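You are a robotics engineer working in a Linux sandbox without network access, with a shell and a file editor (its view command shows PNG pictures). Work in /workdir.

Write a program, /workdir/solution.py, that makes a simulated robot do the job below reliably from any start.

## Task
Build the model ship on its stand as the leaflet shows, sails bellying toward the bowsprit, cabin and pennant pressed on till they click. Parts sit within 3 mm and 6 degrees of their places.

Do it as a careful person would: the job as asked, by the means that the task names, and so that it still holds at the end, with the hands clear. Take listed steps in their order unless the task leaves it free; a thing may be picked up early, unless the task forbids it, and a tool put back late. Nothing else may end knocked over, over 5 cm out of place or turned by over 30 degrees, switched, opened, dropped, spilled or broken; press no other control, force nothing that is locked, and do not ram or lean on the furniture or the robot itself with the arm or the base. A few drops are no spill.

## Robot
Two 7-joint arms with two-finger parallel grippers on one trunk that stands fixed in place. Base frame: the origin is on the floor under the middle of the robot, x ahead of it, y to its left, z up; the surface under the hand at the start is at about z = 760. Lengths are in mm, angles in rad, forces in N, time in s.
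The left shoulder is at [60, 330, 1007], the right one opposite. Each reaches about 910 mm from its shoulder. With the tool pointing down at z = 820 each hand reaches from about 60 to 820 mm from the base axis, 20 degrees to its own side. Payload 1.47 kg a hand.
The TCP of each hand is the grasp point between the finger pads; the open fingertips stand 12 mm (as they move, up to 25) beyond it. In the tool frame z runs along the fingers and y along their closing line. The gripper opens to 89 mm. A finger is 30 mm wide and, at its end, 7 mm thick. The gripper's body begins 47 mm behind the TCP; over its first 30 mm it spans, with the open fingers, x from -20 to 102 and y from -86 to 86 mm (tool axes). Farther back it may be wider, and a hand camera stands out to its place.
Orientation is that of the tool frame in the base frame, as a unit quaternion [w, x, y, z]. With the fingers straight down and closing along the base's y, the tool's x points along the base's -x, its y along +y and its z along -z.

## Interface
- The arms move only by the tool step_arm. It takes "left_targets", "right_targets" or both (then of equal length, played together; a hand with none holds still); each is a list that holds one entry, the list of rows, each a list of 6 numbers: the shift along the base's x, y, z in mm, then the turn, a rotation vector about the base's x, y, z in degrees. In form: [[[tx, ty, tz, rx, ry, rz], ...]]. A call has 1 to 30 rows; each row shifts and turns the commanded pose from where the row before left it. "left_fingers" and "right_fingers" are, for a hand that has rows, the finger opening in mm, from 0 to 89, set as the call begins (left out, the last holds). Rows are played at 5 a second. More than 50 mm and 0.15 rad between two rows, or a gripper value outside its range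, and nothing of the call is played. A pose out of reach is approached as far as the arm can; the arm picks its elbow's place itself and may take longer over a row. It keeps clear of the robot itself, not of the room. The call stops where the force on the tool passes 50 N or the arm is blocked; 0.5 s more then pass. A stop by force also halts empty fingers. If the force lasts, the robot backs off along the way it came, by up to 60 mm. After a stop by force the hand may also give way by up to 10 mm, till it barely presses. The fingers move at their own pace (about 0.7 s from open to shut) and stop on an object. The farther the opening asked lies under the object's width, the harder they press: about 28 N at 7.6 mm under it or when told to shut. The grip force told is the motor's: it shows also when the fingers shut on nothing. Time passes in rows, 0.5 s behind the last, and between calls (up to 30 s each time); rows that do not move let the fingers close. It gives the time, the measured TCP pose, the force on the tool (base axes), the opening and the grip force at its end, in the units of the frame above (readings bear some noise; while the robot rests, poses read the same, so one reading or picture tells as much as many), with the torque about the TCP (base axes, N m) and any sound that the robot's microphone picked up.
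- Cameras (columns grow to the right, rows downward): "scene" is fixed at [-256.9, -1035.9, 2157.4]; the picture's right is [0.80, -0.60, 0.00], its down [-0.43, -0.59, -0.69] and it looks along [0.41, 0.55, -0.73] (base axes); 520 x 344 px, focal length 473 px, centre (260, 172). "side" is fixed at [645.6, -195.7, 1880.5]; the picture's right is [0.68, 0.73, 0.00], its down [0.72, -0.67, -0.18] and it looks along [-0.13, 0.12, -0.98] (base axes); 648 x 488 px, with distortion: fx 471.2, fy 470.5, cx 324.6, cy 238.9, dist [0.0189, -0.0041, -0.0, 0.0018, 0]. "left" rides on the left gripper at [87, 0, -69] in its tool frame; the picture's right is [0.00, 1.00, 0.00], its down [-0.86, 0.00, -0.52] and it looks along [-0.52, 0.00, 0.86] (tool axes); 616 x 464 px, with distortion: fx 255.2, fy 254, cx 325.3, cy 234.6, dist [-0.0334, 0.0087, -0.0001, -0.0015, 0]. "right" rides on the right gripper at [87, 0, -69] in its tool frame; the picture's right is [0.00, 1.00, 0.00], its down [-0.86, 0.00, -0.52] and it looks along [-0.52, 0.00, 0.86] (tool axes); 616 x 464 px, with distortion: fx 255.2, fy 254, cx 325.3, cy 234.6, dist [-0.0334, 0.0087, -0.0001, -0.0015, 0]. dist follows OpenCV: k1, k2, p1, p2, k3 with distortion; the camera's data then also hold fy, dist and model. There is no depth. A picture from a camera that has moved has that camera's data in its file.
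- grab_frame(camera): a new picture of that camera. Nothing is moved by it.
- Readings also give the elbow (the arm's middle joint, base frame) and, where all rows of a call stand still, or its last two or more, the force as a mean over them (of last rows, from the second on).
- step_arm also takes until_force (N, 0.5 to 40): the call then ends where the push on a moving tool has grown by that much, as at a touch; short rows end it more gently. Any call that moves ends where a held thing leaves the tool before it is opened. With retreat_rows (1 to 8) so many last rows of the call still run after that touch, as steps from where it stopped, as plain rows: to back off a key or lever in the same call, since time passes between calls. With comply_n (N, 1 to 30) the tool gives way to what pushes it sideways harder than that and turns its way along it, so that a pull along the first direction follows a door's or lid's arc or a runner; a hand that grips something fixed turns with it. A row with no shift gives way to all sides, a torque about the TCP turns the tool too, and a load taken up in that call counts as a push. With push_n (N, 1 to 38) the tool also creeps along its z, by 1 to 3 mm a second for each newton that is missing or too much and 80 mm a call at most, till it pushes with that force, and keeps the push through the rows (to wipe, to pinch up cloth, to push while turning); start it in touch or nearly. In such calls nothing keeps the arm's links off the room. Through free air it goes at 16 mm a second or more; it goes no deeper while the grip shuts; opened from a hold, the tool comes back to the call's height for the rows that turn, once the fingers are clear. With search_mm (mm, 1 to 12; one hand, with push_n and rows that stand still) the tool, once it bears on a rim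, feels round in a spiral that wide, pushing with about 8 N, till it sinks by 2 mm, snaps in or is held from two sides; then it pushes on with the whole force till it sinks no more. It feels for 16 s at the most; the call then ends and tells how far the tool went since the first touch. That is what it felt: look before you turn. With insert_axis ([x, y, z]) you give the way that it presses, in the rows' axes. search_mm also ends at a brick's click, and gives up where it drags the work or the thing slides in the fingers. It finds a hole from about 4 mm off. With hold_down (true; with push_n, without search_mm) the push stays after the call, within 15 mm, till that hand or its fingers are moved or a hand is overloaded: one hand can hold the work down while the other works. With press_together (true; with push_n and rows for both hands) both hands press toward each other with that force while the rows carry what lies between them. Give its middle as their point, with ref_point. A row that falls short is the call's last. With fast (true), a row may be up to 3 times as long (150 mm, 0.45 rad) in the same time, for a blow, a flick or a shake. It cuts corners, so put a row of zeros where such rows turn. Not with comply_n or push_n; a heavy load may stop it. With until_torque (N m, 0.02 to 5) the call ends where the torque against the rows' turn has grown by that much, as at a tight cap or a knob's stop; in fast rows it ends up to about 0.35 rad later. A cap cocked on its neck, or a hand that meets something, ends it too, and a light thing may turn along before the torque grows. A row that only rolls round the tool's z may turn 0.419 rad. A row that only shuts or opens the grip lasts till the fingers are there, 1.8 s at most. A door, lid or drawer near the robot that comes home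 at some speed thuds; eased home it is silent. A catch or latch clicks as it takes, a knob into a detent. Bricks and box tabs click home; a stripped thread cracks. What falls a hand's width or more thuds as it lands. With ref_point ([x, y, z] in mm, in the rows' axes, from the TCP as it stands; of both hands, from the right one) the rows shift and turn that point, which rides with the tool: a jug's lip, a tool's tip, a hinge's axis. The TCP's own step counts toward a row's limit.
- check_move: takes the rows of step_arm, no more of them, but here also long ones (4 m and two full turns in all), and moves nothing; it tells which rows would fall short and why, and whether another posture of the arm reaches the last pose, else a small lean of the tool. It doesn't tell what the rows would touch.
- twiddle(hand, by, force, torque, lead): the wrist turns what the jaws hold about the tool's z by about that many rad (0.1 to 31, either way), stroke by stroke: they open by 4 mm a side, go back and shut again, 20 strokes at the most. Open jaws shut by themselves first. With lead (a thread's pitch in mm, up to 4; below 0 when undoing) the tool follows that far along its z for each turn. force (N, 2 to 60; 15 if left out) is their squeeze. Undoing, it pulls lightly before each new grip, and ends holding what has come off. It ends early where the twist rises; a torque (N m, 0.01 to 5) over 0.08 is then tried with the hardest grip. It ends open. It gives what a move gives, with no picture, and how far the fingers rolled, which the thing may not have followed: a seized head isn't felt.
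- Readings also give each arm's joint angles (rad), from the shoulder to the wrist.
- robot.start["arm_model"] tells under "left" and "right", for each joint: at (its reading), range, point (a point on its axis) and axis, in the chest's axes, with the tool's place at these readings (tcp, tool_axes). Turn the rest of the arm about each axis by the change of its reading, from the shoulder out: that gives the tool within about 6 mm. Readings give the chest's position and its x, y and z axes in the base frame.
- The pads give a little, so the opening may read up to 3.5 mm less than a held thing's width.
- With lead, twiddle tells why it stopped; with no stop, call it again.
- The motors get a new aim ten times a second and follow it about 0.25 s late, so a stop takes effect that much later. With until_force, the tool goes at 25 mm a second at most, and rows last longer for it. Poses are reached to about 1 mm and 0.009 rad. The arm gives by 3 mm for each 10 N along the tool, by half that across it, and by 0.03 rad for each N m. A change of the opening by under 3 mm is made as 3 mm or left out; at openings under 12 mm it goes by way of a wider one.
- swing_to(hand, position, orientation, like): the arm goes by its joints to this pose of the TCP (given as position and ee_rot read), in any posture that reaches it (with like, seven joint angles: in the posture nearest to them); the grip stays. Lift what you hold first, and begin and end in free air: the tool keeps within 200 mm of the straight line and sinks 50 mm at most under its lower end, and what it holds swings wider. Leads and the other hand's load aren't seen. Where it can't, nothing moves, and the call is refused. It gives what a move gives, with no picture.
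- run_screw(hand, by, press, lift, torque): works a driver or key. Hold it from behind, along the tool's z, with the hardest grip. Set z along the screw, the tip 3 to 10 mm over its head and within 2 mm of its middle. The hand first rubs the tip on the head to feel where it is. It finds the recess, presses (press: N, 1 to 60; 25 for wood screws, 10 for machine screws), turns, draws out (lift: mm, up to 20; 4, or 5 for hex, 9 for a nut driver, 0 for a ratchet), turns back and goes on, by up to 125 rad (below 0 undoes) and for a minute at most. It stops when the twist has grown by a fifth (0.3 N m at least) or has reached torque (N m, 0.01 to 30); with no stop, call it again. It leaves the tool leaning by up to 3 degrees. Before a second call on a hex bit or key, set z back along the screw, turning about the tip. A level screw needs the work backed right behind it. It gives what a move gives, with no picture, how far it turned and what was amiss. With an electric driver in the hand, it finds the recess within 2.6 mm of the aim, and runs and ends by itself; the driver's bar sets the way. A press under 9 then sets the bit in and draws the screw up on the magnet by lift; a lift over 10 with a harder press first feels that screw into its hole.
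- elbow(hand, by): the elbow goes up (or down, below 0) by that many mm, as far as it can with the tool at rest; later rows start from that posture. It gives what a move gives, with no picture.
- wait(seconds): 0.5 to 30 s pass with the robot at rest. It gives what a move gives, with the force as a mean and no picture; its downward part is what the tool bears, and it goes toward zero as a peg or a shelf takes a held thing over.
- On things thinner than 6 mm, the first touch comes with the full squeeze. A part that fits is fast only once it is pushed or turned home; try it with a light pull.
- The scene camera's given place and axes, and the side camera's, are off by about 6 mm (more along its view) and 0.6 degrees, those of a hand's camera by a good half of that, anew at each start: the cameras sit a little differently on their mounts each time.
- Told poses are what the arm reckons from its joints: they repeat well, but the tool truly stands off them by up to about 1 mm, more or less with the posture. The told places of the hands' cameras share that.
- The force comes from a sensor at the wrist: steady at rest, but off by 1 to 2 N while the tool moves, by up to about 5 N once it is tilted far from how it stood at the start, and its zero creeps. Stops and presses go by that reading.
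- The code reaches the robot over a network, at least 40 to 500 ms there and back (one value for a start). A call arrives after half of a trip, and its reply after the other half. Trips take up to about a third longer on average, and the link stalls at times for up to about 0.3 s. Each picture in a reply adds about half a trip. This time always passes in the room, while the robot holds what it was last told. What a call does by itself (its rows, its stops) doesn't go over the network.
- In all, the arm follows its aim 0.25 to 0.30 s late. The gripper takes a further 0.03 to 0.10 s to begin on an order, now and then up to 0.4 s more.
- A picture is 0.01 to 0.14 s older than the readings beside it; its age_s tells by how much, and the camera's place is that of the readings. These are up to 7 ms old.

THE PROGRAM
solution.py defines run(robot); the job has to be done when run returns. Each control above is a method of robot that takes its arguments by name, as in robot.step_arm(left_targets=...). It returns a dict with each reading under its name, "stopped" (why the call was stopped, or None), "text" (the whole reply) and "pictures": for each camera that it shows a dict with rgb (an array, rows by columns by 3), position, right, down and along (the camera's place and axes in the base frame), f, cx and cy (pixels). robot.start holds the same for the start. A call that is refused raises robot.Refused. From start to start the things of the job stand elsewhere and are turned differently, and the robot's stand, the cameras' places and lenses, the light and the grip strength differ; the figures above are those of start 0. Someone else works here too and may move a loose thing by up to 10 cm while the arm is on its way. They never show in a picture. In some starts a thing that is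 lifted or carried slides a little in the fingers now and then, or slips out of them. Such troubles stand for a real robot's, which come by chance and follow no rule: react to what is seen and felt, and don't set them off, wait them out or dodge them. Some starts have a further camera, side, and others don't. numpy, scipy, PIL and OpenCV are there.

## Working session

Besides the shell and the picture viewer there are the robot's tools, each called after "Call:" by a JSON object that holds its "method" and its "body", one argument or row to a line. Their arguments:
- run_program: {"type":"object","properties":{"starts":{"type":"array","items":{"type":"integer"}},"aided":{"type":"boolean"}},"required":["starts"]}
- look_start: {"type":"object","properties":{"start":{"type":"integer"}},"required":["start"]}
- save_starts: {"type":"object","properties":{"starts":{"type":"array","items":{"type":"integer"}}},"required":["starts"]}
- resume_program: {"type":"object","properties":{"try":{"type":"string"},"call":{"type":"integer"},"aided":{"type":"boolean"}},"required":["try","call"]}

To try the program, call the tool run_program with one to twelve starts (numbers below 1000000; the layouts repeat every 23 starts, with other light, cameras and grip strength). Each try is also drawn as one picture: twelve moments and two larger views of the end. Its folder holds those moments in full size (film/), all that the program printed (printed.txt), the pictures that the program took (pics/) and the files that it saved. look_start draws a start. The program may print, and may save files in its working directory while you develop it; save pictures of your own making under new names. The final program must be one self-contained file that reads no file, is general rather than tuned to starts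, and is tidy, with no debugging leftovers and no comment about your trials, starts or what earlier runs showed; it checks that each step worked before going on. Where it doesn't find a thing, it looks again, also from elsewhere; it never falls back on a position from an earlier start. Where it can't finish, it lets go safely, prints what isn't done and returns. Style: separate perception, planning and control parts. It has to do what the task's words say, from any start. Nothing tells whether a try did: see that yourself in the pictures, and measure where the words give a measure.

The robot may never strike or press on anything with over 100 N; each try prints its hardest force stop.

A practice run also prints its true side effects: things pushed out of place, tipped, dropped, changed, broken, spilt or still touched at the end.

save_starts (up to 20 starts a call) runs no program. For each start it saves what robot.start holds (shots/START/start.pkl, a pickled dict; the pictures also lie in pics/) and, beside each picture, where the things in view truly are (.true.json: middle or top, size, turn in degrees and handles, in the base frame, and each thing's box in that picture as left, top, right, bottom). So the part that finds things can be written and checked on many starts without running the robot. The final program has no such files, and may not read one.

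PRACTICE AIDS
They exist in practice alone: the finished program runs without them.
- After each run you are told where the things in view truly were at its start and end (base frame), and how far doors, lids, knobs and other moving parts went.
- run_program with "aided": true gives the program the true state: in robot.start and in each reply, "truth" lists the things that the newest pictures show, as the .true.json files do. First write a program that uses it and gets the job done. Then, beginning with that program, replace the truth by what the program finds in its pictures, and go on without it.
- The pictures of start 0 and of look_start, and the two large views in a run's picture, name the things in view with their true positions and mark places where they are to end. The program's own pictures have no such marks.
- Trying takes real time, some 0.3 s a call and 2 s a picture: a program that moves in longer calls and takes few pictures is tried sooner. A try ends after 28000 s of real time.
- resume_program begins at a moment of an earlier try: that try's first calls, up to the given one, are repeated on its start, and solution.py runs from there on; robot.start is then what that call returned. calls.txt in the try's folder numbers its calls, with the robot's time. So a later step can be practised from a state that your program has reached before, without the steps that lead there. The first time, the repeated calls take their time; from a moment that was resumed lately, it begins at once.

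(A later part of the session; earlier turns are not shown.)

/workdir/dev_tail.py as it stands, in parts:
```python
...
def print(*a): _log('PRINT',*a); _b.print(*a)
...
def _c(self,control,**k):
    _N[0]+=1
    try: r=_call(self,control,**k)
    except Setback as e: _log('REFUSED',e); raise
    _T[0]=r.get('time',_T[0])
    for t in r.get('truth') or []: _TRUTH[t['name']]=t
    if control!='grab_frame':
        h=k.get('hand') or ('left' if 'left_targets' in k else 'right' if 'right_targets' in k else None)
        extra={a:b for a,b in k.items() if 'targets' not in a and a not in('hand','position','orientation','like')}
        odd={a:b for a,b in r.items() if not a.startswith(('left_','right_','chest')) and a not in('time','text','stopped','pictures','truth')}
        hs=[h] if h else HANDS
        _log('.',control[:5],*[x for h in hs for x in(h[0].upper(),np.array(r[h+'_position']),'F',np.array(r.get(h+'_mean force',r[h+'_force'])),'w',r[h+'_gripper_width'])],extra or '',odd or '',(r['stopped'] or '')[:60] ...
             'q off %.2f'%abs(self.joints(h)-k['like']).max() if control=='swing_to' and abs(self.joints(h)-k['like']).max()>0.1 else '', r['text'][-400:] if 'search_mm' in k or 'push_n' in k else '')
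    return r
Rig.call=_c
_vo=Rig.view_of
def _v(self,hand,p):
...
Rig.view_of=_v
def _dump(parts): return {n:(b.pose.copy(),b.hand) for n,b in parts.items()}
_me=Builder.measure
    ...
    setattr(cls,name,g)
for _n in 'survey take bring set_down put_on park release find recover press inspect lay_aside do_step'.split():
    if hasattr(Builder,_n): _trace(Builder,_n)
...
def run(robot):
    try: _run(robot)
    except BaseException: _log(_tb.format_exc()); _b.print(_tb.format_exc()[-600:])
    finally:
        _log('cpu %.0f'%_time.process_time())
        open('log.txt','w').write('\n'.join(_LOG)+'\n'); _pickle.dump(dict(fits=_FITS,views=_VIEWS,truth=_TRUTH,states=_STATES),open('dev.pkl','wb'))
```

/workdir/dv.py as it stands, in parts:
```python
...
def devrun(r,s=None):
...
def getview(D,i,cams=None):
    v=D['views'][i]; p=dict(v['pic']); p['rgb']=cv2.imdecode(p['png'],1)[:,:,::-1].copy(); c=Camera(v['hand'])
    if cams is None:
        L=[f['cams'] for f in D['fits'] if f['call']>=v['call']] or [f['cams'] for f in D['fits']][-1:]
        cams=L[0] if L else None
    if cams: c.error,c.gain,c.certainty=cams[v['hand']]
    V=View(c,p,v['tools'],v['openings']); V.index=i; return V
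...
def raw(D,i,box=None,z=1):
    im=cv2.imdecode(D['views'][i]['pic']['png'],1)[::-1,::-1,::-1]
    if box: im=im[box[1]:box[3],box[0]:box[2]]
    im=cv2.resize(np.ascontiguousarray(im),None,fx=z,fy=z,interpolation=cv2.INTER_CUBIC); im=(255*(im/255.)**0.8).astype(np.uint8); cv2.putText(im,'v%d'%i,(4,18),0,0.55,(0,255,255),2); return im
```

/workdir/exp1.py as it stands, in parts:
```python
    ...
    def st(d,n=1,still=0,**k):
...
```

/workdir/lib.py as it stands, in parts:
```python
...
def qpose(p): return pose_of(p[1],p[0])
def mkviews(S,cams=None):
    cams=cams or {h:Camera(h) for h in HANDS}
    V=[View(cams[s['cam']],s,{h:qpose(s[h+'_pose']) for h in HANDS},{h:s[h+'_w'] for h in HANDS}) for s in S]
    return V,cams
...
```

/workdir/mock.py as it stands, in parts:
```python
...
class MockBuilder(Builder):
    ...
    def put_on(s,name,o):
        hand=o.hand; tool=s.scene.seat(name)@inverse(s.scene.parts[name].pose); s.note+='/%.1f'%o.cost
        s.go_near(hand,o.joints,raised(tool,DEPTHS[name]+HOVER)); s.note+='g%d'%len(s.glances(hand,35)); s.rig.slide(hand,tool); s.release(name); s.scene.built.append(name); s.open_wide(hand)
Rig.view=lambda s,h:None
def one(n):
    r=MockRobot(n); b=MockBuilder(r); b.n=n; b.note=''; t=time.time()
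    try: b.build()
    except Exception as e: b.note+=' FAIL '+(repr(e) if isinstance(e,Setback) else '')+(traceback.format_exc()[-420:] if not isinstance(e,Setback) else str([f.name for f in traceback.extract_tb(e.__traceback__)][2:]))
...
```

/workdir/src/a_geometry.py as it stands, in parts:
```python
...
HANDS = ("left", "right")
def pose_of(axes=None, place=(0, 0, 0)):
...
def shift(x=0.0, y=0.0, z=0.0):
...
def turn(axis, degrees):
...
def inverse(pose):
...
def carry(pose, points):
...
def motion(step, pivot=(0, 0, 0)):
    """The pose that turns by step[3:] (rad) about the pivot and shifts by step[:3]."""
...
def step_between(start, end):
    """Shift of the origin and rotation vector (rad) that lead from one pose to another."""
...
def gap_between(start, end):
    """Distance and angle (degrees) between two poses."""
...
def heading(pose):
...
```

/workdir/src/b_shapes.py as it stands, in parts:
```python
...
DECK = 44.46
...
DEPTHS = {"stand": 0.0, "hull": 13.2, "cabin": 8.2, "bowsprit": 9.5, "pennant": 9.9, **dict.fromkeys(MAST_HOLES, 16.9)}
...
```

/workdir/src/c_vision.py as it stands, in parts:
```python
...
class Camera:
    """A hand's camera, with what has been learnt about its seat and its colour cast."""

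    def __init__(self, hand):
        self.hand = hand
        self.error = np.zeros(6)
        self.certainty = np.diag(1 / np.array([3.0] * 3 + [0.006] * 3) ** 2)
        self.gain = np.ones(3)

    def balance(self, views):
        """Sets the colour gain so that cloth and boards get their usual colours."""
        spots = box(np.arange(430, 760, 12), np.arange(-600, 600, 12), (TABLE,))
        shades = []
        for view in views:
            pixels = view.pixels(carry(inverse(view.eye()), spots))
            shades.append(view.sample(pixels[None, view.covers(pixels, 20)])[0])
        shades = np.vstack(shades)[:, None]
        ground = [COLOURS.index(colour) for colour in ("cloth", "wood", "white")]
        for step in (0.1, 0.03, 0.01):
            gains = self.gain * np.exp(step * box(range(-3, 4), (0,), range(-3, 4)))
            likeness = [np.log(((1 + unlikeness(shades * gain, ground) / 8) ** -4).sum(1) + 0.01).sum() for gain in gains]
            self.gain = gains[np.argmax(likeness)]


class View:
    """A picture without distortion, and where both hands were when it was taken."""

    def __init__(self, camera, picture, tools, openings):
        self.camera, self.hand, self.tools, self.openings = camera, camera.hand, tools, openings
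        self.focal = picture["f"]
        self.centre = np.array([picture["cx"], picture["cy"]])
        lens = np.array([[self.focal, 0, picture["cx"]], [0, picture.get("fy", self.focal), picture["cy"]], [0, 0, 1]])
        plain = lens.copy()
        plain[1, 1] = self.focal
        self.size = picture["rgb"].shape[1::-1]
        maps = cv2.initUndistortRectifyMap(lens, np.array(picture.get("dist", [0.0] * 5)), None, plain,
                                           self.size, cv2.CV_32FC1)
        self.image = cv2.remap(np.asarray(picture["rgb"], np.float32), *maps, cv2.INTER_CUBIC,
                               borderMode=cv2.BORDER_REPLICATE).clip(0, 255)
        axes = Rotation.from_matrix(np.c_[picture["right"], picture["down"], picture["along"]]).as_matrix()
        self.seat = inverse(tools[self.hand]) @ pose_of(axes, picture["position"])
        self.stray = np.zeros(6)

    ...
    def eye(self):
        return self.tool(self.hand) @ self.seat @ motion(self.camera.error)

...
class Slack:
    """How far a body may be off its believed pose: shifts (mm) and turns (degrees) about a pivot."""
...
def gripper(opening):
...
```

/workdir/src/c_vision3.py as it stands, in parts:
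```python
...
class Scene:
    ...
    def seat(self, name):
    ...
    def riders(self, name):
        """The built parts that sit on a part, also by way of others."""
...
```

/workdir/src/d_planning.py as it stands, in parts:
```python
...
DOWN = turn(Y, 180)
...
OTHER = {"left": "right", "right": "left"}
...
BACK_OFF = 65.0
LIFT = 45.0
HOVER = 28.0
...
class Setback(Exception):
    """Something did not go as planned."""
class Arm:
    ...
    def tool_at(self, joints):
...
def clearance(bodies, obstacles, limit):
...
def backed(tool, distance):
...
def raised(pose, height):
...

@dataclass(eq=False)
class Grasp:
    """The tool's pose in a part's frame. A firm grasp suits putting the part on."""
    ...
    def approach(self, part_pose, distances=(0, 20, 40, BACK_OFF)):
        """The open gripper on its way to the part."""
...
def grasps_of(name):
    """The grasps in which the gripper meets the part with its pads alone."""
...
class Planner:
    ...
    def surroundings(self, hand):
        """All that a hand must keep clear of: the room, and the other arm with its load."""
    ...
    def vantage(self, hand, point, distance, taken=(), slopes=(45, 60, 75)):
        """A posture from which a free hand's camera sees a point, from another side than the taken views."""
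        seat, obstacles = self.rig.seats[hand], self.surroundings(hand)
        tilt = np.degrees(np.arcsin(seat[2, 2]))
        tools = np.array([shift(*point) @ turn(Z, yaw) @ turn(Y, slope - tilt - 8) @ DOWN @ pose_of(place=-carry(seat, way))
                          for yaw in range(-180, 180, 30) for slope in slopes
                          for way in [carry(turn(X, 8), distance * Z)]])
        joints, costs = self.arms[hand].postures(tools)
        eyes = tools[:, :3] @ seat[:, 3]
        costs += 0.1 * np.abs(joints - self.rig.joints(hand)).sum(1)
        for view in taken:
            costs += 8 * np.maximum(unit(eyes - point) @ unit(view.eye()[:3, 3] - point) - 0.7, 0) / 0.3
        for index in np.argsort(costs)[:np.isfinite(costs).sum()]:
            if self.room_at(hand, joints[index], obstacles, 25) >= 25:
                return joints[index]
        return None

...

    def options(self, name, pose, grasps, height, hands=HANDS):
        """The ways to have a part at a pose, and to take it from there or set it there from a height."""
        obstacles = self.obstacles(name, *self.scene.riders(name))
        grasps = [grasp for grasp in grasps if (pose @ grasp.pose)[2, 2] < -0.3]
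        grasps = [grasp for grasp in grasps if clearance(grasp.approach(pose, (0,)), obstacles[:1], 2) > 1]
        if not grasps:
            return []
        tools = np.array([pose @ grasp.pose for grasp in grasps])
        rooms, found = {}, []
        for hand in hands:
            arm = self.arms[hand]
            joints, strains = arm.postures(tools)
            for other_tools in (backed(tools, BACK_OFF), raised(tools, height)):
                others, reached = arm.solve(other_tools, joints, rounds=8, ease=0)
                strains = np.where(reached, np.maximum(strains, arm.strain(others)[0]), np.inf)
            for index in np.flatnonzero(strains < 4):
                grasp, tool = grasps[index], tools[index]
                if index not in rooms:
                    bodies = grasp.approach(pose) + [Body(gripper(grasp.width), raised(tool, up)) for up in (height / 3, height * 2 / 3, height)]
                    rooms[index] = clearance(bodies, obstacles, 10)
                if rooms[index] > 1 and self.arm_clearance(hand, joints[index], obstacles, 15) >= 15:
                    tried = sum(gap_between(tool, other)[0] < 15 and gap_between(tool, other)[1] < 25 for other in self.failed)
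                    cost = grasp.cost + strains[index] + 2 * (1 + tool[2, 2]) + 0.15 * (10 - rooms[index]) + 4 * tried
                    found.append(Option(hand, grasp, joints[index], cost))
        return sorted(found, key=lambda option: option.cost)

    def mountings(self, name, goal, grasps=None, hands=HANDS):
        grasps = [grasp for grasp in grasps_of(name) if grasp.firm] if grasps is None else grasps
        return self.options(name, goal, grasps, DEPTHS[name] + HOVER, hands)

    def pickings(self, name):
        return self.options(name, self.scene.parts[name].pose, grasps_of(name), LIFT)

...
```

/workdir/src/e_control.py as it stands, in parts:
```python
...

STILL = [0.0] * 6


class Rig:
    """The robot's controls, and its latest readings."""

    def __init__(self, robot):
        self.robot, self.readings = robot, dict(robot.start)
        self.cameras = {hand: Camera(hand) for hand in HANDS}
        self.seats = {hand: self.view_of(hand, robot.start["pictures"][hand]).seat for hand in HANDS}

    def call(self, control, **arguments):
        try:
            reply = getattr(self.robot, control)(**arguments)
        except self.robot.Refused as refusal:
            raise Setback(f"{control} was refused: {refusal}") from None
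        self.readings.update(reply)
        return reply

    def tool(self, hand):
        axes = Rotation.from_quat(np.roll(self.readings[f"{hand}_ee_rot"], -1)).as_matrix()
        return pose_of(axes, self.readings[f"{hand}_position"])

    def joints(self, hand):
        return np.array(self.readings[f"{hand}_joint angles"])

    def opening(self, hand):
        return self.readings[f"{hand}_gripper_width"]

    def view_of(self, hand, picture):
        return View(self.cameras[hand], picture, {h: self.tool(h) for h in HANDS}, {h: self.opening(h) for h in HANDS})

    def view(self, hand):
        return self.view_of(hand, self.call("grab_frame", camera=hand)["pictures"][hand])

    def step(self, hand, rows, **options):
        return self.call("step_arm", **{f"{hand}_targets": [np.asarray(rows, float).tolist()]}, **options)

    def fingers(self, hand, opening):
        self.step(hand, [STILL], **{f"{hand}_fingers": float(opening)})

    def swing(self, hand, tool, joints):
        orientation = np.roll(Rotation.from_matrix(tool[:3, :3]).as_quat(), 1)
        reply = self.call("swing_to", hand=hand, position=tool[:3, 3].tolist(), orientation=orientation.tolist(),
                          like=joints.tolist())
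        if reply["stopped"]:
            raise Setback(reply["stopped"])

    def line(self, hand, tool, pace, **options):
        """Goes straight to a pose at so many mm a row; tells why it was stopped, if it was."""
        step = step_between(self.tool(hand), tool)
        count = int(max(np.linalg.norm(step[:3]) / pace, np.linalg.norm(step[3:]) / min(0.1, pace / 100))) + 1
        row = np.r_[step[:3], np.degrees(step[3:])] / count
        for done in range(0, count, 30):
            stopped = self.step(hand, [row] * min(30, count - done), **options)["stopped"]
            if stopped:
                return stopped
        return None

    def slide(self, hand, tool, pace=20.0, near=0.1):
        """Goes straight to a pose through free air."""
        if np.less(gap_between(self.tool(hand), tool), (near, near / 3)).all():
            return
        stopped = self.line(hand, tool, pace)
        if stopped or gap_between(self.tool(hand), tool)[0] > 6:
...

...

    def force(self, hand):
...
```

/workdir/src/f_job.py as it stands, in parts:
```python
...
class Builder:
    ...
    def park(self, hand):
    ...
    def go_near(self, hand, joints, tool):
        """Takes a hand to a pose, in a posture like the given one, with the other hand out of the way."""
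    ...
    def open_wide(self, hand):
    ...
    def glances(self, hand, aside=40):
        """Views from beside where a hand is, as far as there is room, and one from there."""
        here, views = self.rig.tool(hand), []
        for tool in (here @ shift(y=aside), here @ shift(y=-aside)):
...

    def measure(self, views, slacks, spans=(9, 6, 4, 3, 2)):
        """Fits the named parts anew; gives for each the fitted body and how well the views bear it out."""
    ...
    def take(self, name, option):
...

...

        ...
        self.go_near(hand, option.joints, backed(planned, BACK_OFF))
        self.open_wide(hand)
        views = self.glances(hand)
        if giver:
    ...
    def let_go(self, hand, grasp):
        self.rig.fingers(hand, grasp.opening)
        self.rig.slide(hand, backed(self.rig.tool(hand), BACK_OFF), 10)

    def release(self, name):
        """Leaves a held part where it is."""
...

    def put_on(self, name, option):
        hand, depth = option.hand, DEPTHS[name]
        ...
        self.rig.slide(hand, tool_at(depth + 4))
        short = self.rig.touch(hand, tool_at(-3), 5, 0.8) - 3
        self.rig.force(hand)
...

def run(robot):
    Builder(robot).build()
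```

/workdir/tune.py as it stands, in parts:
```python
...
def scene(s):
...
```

View /workdir/v/a.png

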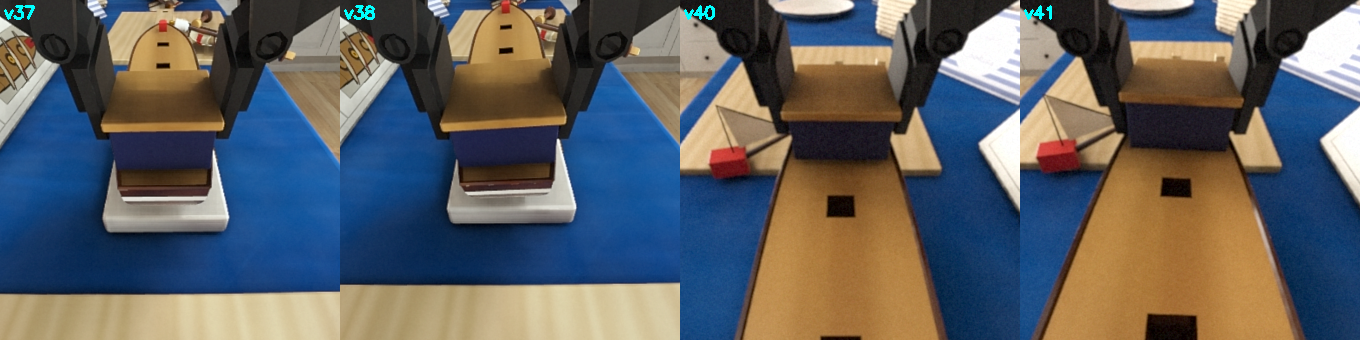

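```bash
cd /workdir
python3 - <<'E'
from dv import *
D=devrun('011',7)
np.set_printoptions(precision=5)
for i in (10,17,30,33):
    v=getview(D,i); print(D['views'][i]['pic']['along'],v.seat[:3,3],Rotation.from_matrix(v.seat[:3,:3]).as_rotvec())
print(np.mean([getview(D,i).seat for i in range(17,38)],0))
E
```

```text
[-0.1049  0.5088 -0.8545] [ 86.59016  -0.07885 -68.26828] [-0.42721 -0.42409  1.52848]
[ 0.0015  0.5159 -0.8567] [ 86.40006   0.39983 -70.6802 ] [-0.42763 -0.42411  1.52852]
[-0.6679  0.0793 -0.74  ] [ 85.60261   0.75802 -70.11069] [-0.4251  -0.42877  1.52759]
[ 0.0003 -0.7222 -0.6917] [ 86.49431  -0.77218 -70.51587] [-0.4242  -0.42677  1.52811]
[[  0.00002  -0.85586  -0.5172   86.36978]
 [  1.        0.00004  -0.00003   0.19388]
 [  0.00005  -0.5172    0.85586 -70.51417]
 [  0.        0.        0.        1.     ]]
```

```bash
cd /workdir; python3 - <<'E'
from dv import *
D=devrun('011',7)
np.set_printoptions(precision=2)
for i in range(0,39):
    v=getview(D,i); T=v.tools[v.hand]; print(i,v.hand[0],T[:3,3].round(),'%4.0f'%heading(T),v.seat[:3,3],T[:3,:3]@(v.seat[:3,3]-[86.6,0,-69.3]),1000*(Rotation.from_matrix(v.seat[:3,:3]).as_rotvec()-[-0.4257,-0.4257,1.528]))
E
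```

```text
0 l [ 387.   62. 1062.]  180 [ 87.44   0.3  -70.43] [-0.84  0.3   1.13] [-1.25 -0.09  0.52]
1 r [ 471. -459. 1091.]  180 [ 86.6   0.  -68.5] [-0.   0.  -0.8] [-0.61  0.49  1.34]
2 l [ 470.  111. 1020.]  180 [ 87.58   0.1  -70.75] [-0.98  0.1   1.45] [-2.95 -1.69  0.57]
3 l [ 611.  109. 1001.]  180 [ 88.02   0.72 -69.75] [-1.42  0.73  0.45] [-1.97 -1.13 -0.93]
4 l [ 609.  338. 1000.]  180 [ 87.37   2.88 -70.38] [-0.76  2.89  1.07] [ 1.46  2.06 -2.51]
5 l [ 470.  342. 1020.] -180 [ 87.     1.09 -70.7 ] [-0.4   1.08  1.4 ] [1.51 2.   0.63]
6 r [ 470. -130. 1019.]  180 [ 86.94  -0.11 -68.83] [-0.34 -0.11 -0.47] [-3.34  1.07 -0.45]
7 r [ 610. -130. 1000.]  180 [ 87.11  -0.04 -68.28] [-0.52 -0.04 -1.02] [-6.48 -2.36  0.47]
8 r [ 611. -420. 1000.] -180 [ 87.19  -0.3  -68.73] [-0.59 -0.3  -0.58] [-1.23 -3.49  1.77]
9 r [ 469. -420. 1020.]  180 [ 86.22   0.33 -69.06] [ 0.39  0.33 -0.23] [8.85 2.11 0.22]
10 r [ 520. -106.  844.]  -79 [ 86.59  -0.08 -68.27] [ 0.07  0.03 -1.03] [-1.51  1.61  0.48]
11 r [600. -91. 843.]  -79 [ 86.25   0.23 -68.07] [-0.3   0.29 -1.23] [-1.17 -1.15 -1.02]
12 r [559. -98. 843.]  -79 [ 86.5   -0.39 -68.59] [ 0.36  0.18 -0.72] [-0.9   0.25  0.51]
13 r [562. -98. 824.]  -79 [ 86.71   0.21 -67.85] [-0.18 -0.15 -1.45] [-0.54 -1.81 -0.32]
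14 r [528. -93. 844.]  -90 [ 86.48  -0.24 -68.33] [ 0.24  0.11 -0.98] [-2.02 -1.15  1.36]
15 r [608. -94. 843.]  -90 [ 86.18   0.05 -68.55] [-0.05  0.41 -0.75] [ 1.86 -2.54  0.16]
16 r [568. -92. 844.]  -90 [ 86.48  -0.04 -68.43] [ 0.04  0.11 -0.88] [-2.37 -0.65  1.18]
17 l [584. 219. 883.]  -90 [ 86.4    0.4  -70.68] [-0.41  0.2   1.38] [-1.93  1.59  0.52]
18 l [665. 220. 885.]  -90 [ 87.     0.52 -69.68] [-0.52 -0.4   0.38] [-0.16 -0.34  0.13]
19 l [624. 219. 884.]  -90 [ 86.6    0.22 -70.46] [-0.22  0.    1.16] [-1.71 -0.83  0.25]
20 l [625. 221. 862.]  -90 [ 86.6    1.05 -71.05] [-1.03  0.    1.76] [ 0.57 -1.73  1.26]
21 l [514. -83. 885.]  -90 [ 86.1    1.08 -70.67] [-1.06  0.5   1.38] [0.89 0.58 1.07]
22 l [624. -85. 886.]  -90 [ 86.5    1.06 -70.36] [-1.05  0.11  1.07] [-0.51  0.32  0.61]
23 l [568. -84. 884.]  -90 [ 86.6    0.56 -70.95] [-0.54  0.    1.66] [-0.99  0.8   1.05]
24 l [569. -84. 866.]  -90 [ 86.     0.76 -71.  ] [-0.74  0.6   1.7 ] [ 2.82 -1.62  0.81]
25 l [570. -83. 845.]  -90 [ 86.1    0.86 -70.84] [-0.82  0.5   1.56] [-0.01 -1.02  0.79]
26 l [531. -82. 912.]  -90 [ 86.8    0.94 -70.02] [-0.92 -0.2   0.74] [-1.97 -1.13  0.91]
27 l [612. -83. 909.]  -90 [ 86.3    1.35 -70.63] [-1.32  0.3   1.36] [ 0.3  -1.21  0.7 ]
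28 l [570. -83. 910.]  -90 [ 85.9    0.46 -71.07] [-0.42  0.69  1.78] [0.48 1.2  1.58]
29 l [489. 349. 873.]  -24 [ 85.72   0.12 -70.2 ] [-0.63  0.38  1.03] [-1.43 -0.05  1.26]
30 l [518. 422. 853.]  -24 [ 85.6    0.76 -70.11] [-0.98 -0.17  1.11] [ 0.6  -3.07 -0.41]
31 l [503. 384. 864.]  -24 [ 85.33  -1.3  -70.03] [-0.5   1.79  0.6 ] [-5.68  1.53 -0.54]
32 l [488. 377. 845.]  -23 [ 85.68   0.04 -70.13] [-0.65  0.45  0.96] [-0.15 -0.07 -0.23]
33 l [606.   6. 910.]   90 [ 86.49  -0.77 -70.52] [-0.78  0.22  1.2 ] [ 1.5  -1.07  0.11]
34 l [536.   5. 909.]   90 [ 86.98  -0.77 -70.65] [-0.78  0.72  1.2 ] [ 1.26 -1.06  0.23]
35 l [572.   5. 909.]   90 [ 86.49  -1.17 -70.52] [-1.18  0.22  1.2 ] [ 1.41 -1.14  0.14]
36 l [570.   3. 892.]   90 [ 87.84  -1.34 -70.56] [-1.35  1.53  0.88] [-0.13  1.62 -1.25]
37 l [570.   4. 874.]   90 [ 86.72  -0.74 -70.69] [-0.75  0.48  1.31] [-0.17  0.43  0.79]
38 l [574.   6. 867.]   90 [ 86.88  -0.42 -70.78] [-0.44  0.66  1.35] [ 0.84 -0.54  0.6 ]
```

```bash
cd /workdir; python3 - <<'E'
p='src/c_vision.py'; s=open(p).read()
old=s[s.index("    def __init__(self, hand):\n        self.hand = hand"):s.index("    def balance(self, views):")]
s=s.replace(old,'''    def __init__(self, hand, picture, tool):
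        self.hand, self.focal = hand, picture["f"]
        self.centre, self.size = np.array([picture["cx"], picture["cy"]]), picture["rgb"].shape[1::-1]
        lens, plain = (np.array([[self.focal, 0, picture["cx"]], [0, fy, picture["cy"]], [0, 0, 1]])
                       for fy in (picture.get("fy", self.focal), self.focal))
        self.maps = cv2.initUndistortRectifyMap(lens, np.array(picture.get("dist", [0.0] * 5)), None, plain,
                                                self.size, cv2.CV_32FC1)
        axes = Rotation.from_matrix(np.c_[picture["right"], picture["down"], picture["along"]]).as_matrix()
        self.seat = inverse(tool) @ pose_of(axes, picture["position"])
        self.error = np.zeros(6)
        self.certainty = np.diag(1 / np.array([3.0] * 3 + [0.006] * 3) ** 2)
        self.gain = np.ones(3)

''')
old=s[s.index("    def __init__(self, camera, picture, tools, openings):"):s.index("    def tool(self, hand):")]
s=s.replace(old,'''    def __init__(self, camera, rgb, tools, openings):
        self.camera, self.hand, self.tools, self.openings = camera, camera.hand, tools, openings
        self.focal, self.centre, self.size = camera.focal, camera.centre, camera.size
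        self.image = cv2.remap(np.asarray(rgb, np.float32), *camera.maps, cv2.INTER_CUBIC,
                               borderMode=cv2.BORDER_REPLICATE).clip(0, 255)
        self.stray = np.zeros(6)

''')
s=s.replace("self.tool(self.hand) @ self.seat @ motion","self.tool(self.hand) @ self.camera.seat @ motion")
open(p,'w').write(s)

p='src/e_control.py'; s=open(p).read()
s=s[:s.index("class Rig:")]+'''class Rig:
    """The robot's controls, its latest readings, and the poses that its hands were last told."""

    def __init__(self, robot):
        self.robot, self.readings = robot, dict(robot.start)
        self.cameras = {hand: Camera(hand, robot.start["pictures"][hand], self.tool(hand)) for hand in HANDS}
        self.aims = {hand: self.tool(hand) for hand in HANDS}
        self.clicks = 0

    def call(self, control, **arguments):
        try:
            reply = getattr(self.robot, control)(**arguments)
        except self.robot.Refused as refusal:
            raise Setback(f"{control} was refused: {refusal}") from None
        self.readings.update(reply)
        self.clicks += any(sound in str(reply.get("heard")) for sound in ("snap", "click"))
        return reply

    def tool(self, hand):
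        axes = Rotation.from_quat(np.roll(self.readings[f"{hand}_ee_rot"], -1)).as_matrix()
        return pose_of(axes, self.readings[f"{hand}_position"])

    def joints(self, hand):
        return np.array(self.readings[f"{hand}_joint angles"])

    def opening(self, hand):
        return self.readings[f"{hand}_gripper_width"]

    def force(self, hand):
        return np.array(self.readings[f"{hand}_force"])

    def view(self, hand):
        """A picture, taken once the arm has come to rest."""
        self.call("wait", seconds=0.5)
        rgb = self.call("grab_frame", camera=hand)["pictures"][hand]["rgb"]
        return View(self.cameras[hand], rgb, {h: self.tool(h) for h in HANDS}, {h: self.opening(h) for h in HANDS})

    def step(self, hand, step, count=1, **options):
        """Plays rows that each make this step (mm and rad); tells why it was stopped, if it was."""
        rows = [np.r_[step[:3], np.degrees(step[3:])].tolist()] * count
        stopped = self.call("step_arm", **{f"{hand}_targets": [rows]}, **options)["stopped"]
        aim = self.aims[hand]
        if stopped and "until_force" in options and "as was asked" in stopped:
            count = (self.tool(hand) - aim)[:3, 3] @ step[:3] / (step[:3] @ step[:3])
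        elif stopped or "push_n" in options:
            aim, count = self.tool(hand), 0
        self.aims[hand] = motion(step * count, aim[:3, 3]) @ aim
        return stopped

    def fingers(self, hand, opening):
        self.step(hand, STILL, **{f"{hand}_fingers": float(opening)})

    def swing(self, hand, tool, joints):
        orientation = np.roll(Rotation.from_matrix(tool[:3, :3]).as_quat(), 1)
        stopped = self.call("swing_to", hand=hand, position=tool[:3, 3].tolist(), orientation=orientation.tolist(),
                            like=joints.tolist())["stopped"]
        self.aims[hand] = self.tool(hand) if stopped else tool
        if stopped:
            raise Setback(stopped)

    def line(self, hand, tool, pace, **options):
        """Goes straight to a pose at so many mm a row; tells why it was stopped, if it was."""
        step = step_between(self.aims[hand], tool)
        count = int(max(np.linalg.norm(step[:3]) / pace, np.linalg.norm(step[3:]) / min(0.1, pace / 100))) + 1
        for done in range(0, count, 30):
            stopped = self.step(hand, step / count, min(30, count - done), **options)
            if stopped:
                return stopped
        return None

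    def slide(self, hand, tool, pace=20.0, near=0.1):
        """Goes straight to a pose through free air, unless it is that near already."""
        if np.less(gap_between(self.aims[hand], tool), (near, near / 3)).all():
            return
        for _ in range(2):
            stopped = self.line(hand, tool, pace)
            if stopped:
                raise Setback(stopped)
            if np.less(gap_between(self.tool(hand), tool), (3.5, 1.5)).all():
                return
            self.aims[hand] = self.tool(hand)
        raise Setback("the arm fell short")

    def touch(self, hand, tool, force, pace=1.5):
        """Goes slowly toward a pose till it meets something; tells how far it stayed short."""
        stopped = self.line(hand, tool, pace, until_force=float(force))
        if stopped and "as was asked" not in stopped:
            raise Setback(stopped)
        return gap_between(self.tool(hand), tool)[0]

    def press(self, hand, force, lowest, free, stride=1.5):
        """Presses straight down till there is a click or this force, or the tool sinks to the lowest height.

        free is the force that the hand reads when it touches nothing. The arm would also push
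        sideways as it bends, so it is steered to where that push is nil.
        """
        clicks = self.clicks
        for _ in range(int(force / stride) + 4):
            push = self.force(hand) - free
            if self.clicks > clicks or push[2] > force or self.tool(hand)[2, 3] < lowest:
                break
            stopped = self.step(hand, np.r_[np.clip(0.15 * push[:2], -1, 1), -stride, 0, 0, 0] / 2, 2)
            if stopped:
                raise Setback(stopped)
        return self.clicks > clicks
'''
s=s.replace("STILL = [0.0] * 6","STILL = np.zeros(6)")
open(p,'w').write(s)

p='src/d_planning.py'; s=open(p).read()
s=s.replace("self.rig.seats[hand]","self.rig.cameras[hand].seat")
s=s.replace('''@dataclass
class Option:''','''def pokes(point):
    """Poses of the shut gripper in which its lowest corner is just over a point."""
    tips = gripper(0).corners
    for spin, pitch, roll in itertools.product(range(0, 360, 45), (0, 15, 30, 45), (0, -20, 20)):
        attitude = turn(Z, spin) @ turn(Y, pitch) @ turn(X, roll) @ DOWN
        for tool in (attitude, attitude @ turn(Z, 180)) if pitch else (attitude,):
            corners = carry(tool, tips)
            touching = corners[corners[:, 2] < corners[:, 2].min() + 0.5].mean(0)
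            yield Grasp(shift(*point + 2 * Z - touching) @ tool, 0, 0, pitch / 45 + abs(roll) / 20, False)


@dataclass
class Option:''')
s=s.replace('''    def options(self, name, pose, grasps, height, hands=HANDS):
        """The ways to have a part at a pose, and to take it from there or set it there from a height."""
        obstacles = self.obstacles(name, *self.scene.riders(name))
''','''    def options(self, pose, grasps, obstacles, height, hands=HANDS):
        """The ways to have a part at a pose, and to take it from there or set it there from a height."""
''')
s=s.replace("self.options(name, goal, grasps, DEPTHS[name] + HOVER, hands)","self.options(goal, grasps, self.obstacles(name), DEPTHS[name] + HOVER, hands)")
s=s.replace("self.options(name, self.scene.parts[name].pose, grasps_of(name), LIFT)",'''self.options(self.scene.parts[name].pose, grasps_of(name), self.obstacles(name), LIFT)

    def pokings(self, hand, name, point):
        """The ways for a hand to press on a point of a part, well clear of the other arm."""
        pose, obstacles = self.scene.parts[name].pose, self.surroundings(hand)
        options = self.options(pose, pokes(np.array(point)), obstacles, 30, [hand])
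        return sorted(options, key=lambda option: option.cost - 0.1 * clearance(option.grasp.approach(pose), obstacles[-3:], 30))''')
open(p,'w').write(s)

p='src/f_job.py'; s=open(p).read()
old=s[s.index("        short = self.rig.touch(hand, tool_at(-3), 5, 0.8) - 3"):s.index("        self.open_wide(hand)\n        found = self.measure(self.glances(hand), {name: Slack(3, 3)")]
s=s.replace(old,'''        free = self.rig.force(hand)
        short = self.rig.touch(hand, tool_at(-3), 4, 0.8) - 3
        print(name, "short", round(short, 1))
        self.rig.view(hand)
        if short > 2.5:
            self.rig.step(hand, STILL, 5, push_n=8.0, search_mm=3.0, insert_axis=[0, 0, -1])
            self.rig.view(hand)
        rest = self.rig.tool(hand)
        if name == "pennant":
            print("click", self.rig.press(hand, 22, tool_at(-4)[2, 3], free, 1.0))
        self.rig.slide(hand, self.rig.tool(hand))
        self.release(name)
        self.scene.built.append(name)
        if name == "cabin":
            self.press_cabin(hand)
''')
s=s.replace('''    def put_on(self, name, option):''','''    def poke(self, hand, name, point):
        """Sets a hand's shut fingertips on a part; gives the force that it read before."""
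        options = self.planner.pokings(hand, name, point)
        if not options:
            raise Setback(f"there is no way to press on the {name}")
        tool = self.scene.parts[name].pose @ options[0].grasp.pose
        self.rig.fingers(hand, 0)
        self.go_near(hand, options[0].joints, raised(tool, 30))
        self.rig.slide(hand, raised(tool, 5), 10)
        free = self.rig.force(hand)
        self.rig.touch(hand, raised(tool, -8), 2.5, 1.0)
        return free

    def press_cabin(self, hand):
        """Presses the cabin home while the other hand holds the hull down on its stand."""
        helper, starts = OTHER[hand], {}
        free = self.poke(hand, "cabin", (0, 0, 26))
        helper_free = self.poke(helper, "hull", (28, 0, DECK))
        starts = {h: self.rig.tool(h) for h in HANDS}
        self.rig.press(helper, 18, starts[helper][2, 3] - 4, helper_free, 2.5)
        print("click", self.rig.press(hand, 34, starts[hand][2, 3] - 8, free))
        self.rig.view(hand)
        for h in (hand, helper):
            self.rig.slide(h, raised(starts[h], 30), 8)
        self.park(helper)
        self.rig.slide(hand, backed(self.rig.tool(hand), 40))

    def put_on(self, name, option):''')
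s=s.replace('''        here, views = self.rig.tool(hand), []''','''        here, views = self.rig.aims[hand], []''')
s=s.replace("self.rig.slide(hand, backed(self.rig.tool(hand), BACK_OFF), 10)","self.rig.slide(hand, backed(self.rig.tool(hand), BACK_OFF), 10)")
open(p,'w').write(s)

s=open('lib.py').read()
s=s.replace("cams=cams or {h:Camera(h) for h in HANDS}","cams=cams or {h:Camera(h,s,qpose(s[h+'_pose'])) for s in S[::-1] for h in [s['cam']]}").replace("View(cams[s['cam']],s,","View(cams[s['cam']],s['rgb'],")
open('lib.py','w').write(s)
s=open('dev_tail.py').read()
old=s[s.index("_vo=Rig.view_of"):s.index("def _dump")]
s=s.replace(old,'''_vi=View.__init__
def _v(self,camera,rgb,tools,openings):
    _vi(self,camera,rgb,tools,openings); self.index=len(_VIEWS)
    _VIEWS.append(dict(png=cv2.imencode('.png',rgb[:,:,::-1])[1],hand=self.hand,tools=tools,openings=openings,call=_N[0]))
View.__init__=_v
_START={}
''')
s=s.replace("def run(robot):\n    try:","def run(robot):\n    _START.update({k:v for k,v in robot.start.items() if k!='pictures'},pictures={h:robot.start['pictures'][h] for h in HANDS} if 'left' in robot.start.get('pictures',{}) else {})\n    try:").replace("states=_STATES)","states=_STATES,start=_START)")
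s=s.replace("if not a.startswith(('left_','right_','chest'))","if not a.startswith(('left','right','chest','stopped'))").replace("if control!='grab_frame':","if control not in('grab_frame','wait') or 'heard' in r:").replace("press inspect","poke press_cabin inspect")
s=s.replace("(r['stopped'] or '')[:60]","(r['stopped'] or '').replace('the force on the tool changed by as much as was asked','TOUCH')[15:70]").replace("h[0].upper(),np.array(r[h+'_position'])","h[0].upper(),np.array(self.readings[h+'_position'])").replace("np.array(r.get(h+'_mean force',r[h+'_force'])),'w',r[h+'_gripper_width']","self.force(h),'w',self.opening(h)")
open('dev_tail.py','w').write(s)
s=open('dv.py').read()
s=s.replace("v=D['views'][i]; p=dict(v['pic']); p['rgb']=cv2.imdecode(p['png'],1)[:,:,::-1].copy(); c=Camera(v['hand'])","v=D['views'][i]; p=cv2.imdecode(v['png'],1)[:,:,::-1].copy(); h=v['hand']; st=D['start']; c=Camera(h,st['pictures'][h],pose_of(Rotation.from_quat(np.roll(st[h+'_ee_rot'],-1)).as_matrix(),st[h+'_position']))").replace("['pic']['png']","['png']")
open('dv.py','w').write(s)
s=open('mock.py').read().replace("s.rig.slide(hand,tool); s.release(name); s.scene.built.append(name);","s.rig.slide(hand,tool); s.release(name); s.scene.built.append(name); name=='cabin' and s.press_cabin(hand);").replace("Rig.view=lambda s,h:None","Rig.view=lambda s,h:None\nRig.press=lambda *a:True\nprint0=print\nimport lib; lib.print=lambda *a:None")
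open('mock.py','w').write(s)
E
export OMP_NUM_THREADS=1 OPENBLAS_NUM_THREADS=1; timeout 570 python3 mock.py 3 7 2 0; ./build.sh dev_tail.py
```

```text
3 berth None FAIL Setback('the arm fell short')['survey', 'slide'] calls 3 0s
7 berth None FAIL Setback('the arm fell short')['survey', 'slide'] calls 2 0s
2 berth None FAIL Setback('the arm fell short')['survey', 'slide'] calls 2 0s
0 berth None FAIL Setback('the arm fell short')['survey', 'slide'] calls 2 0s
1924 solution.py
```

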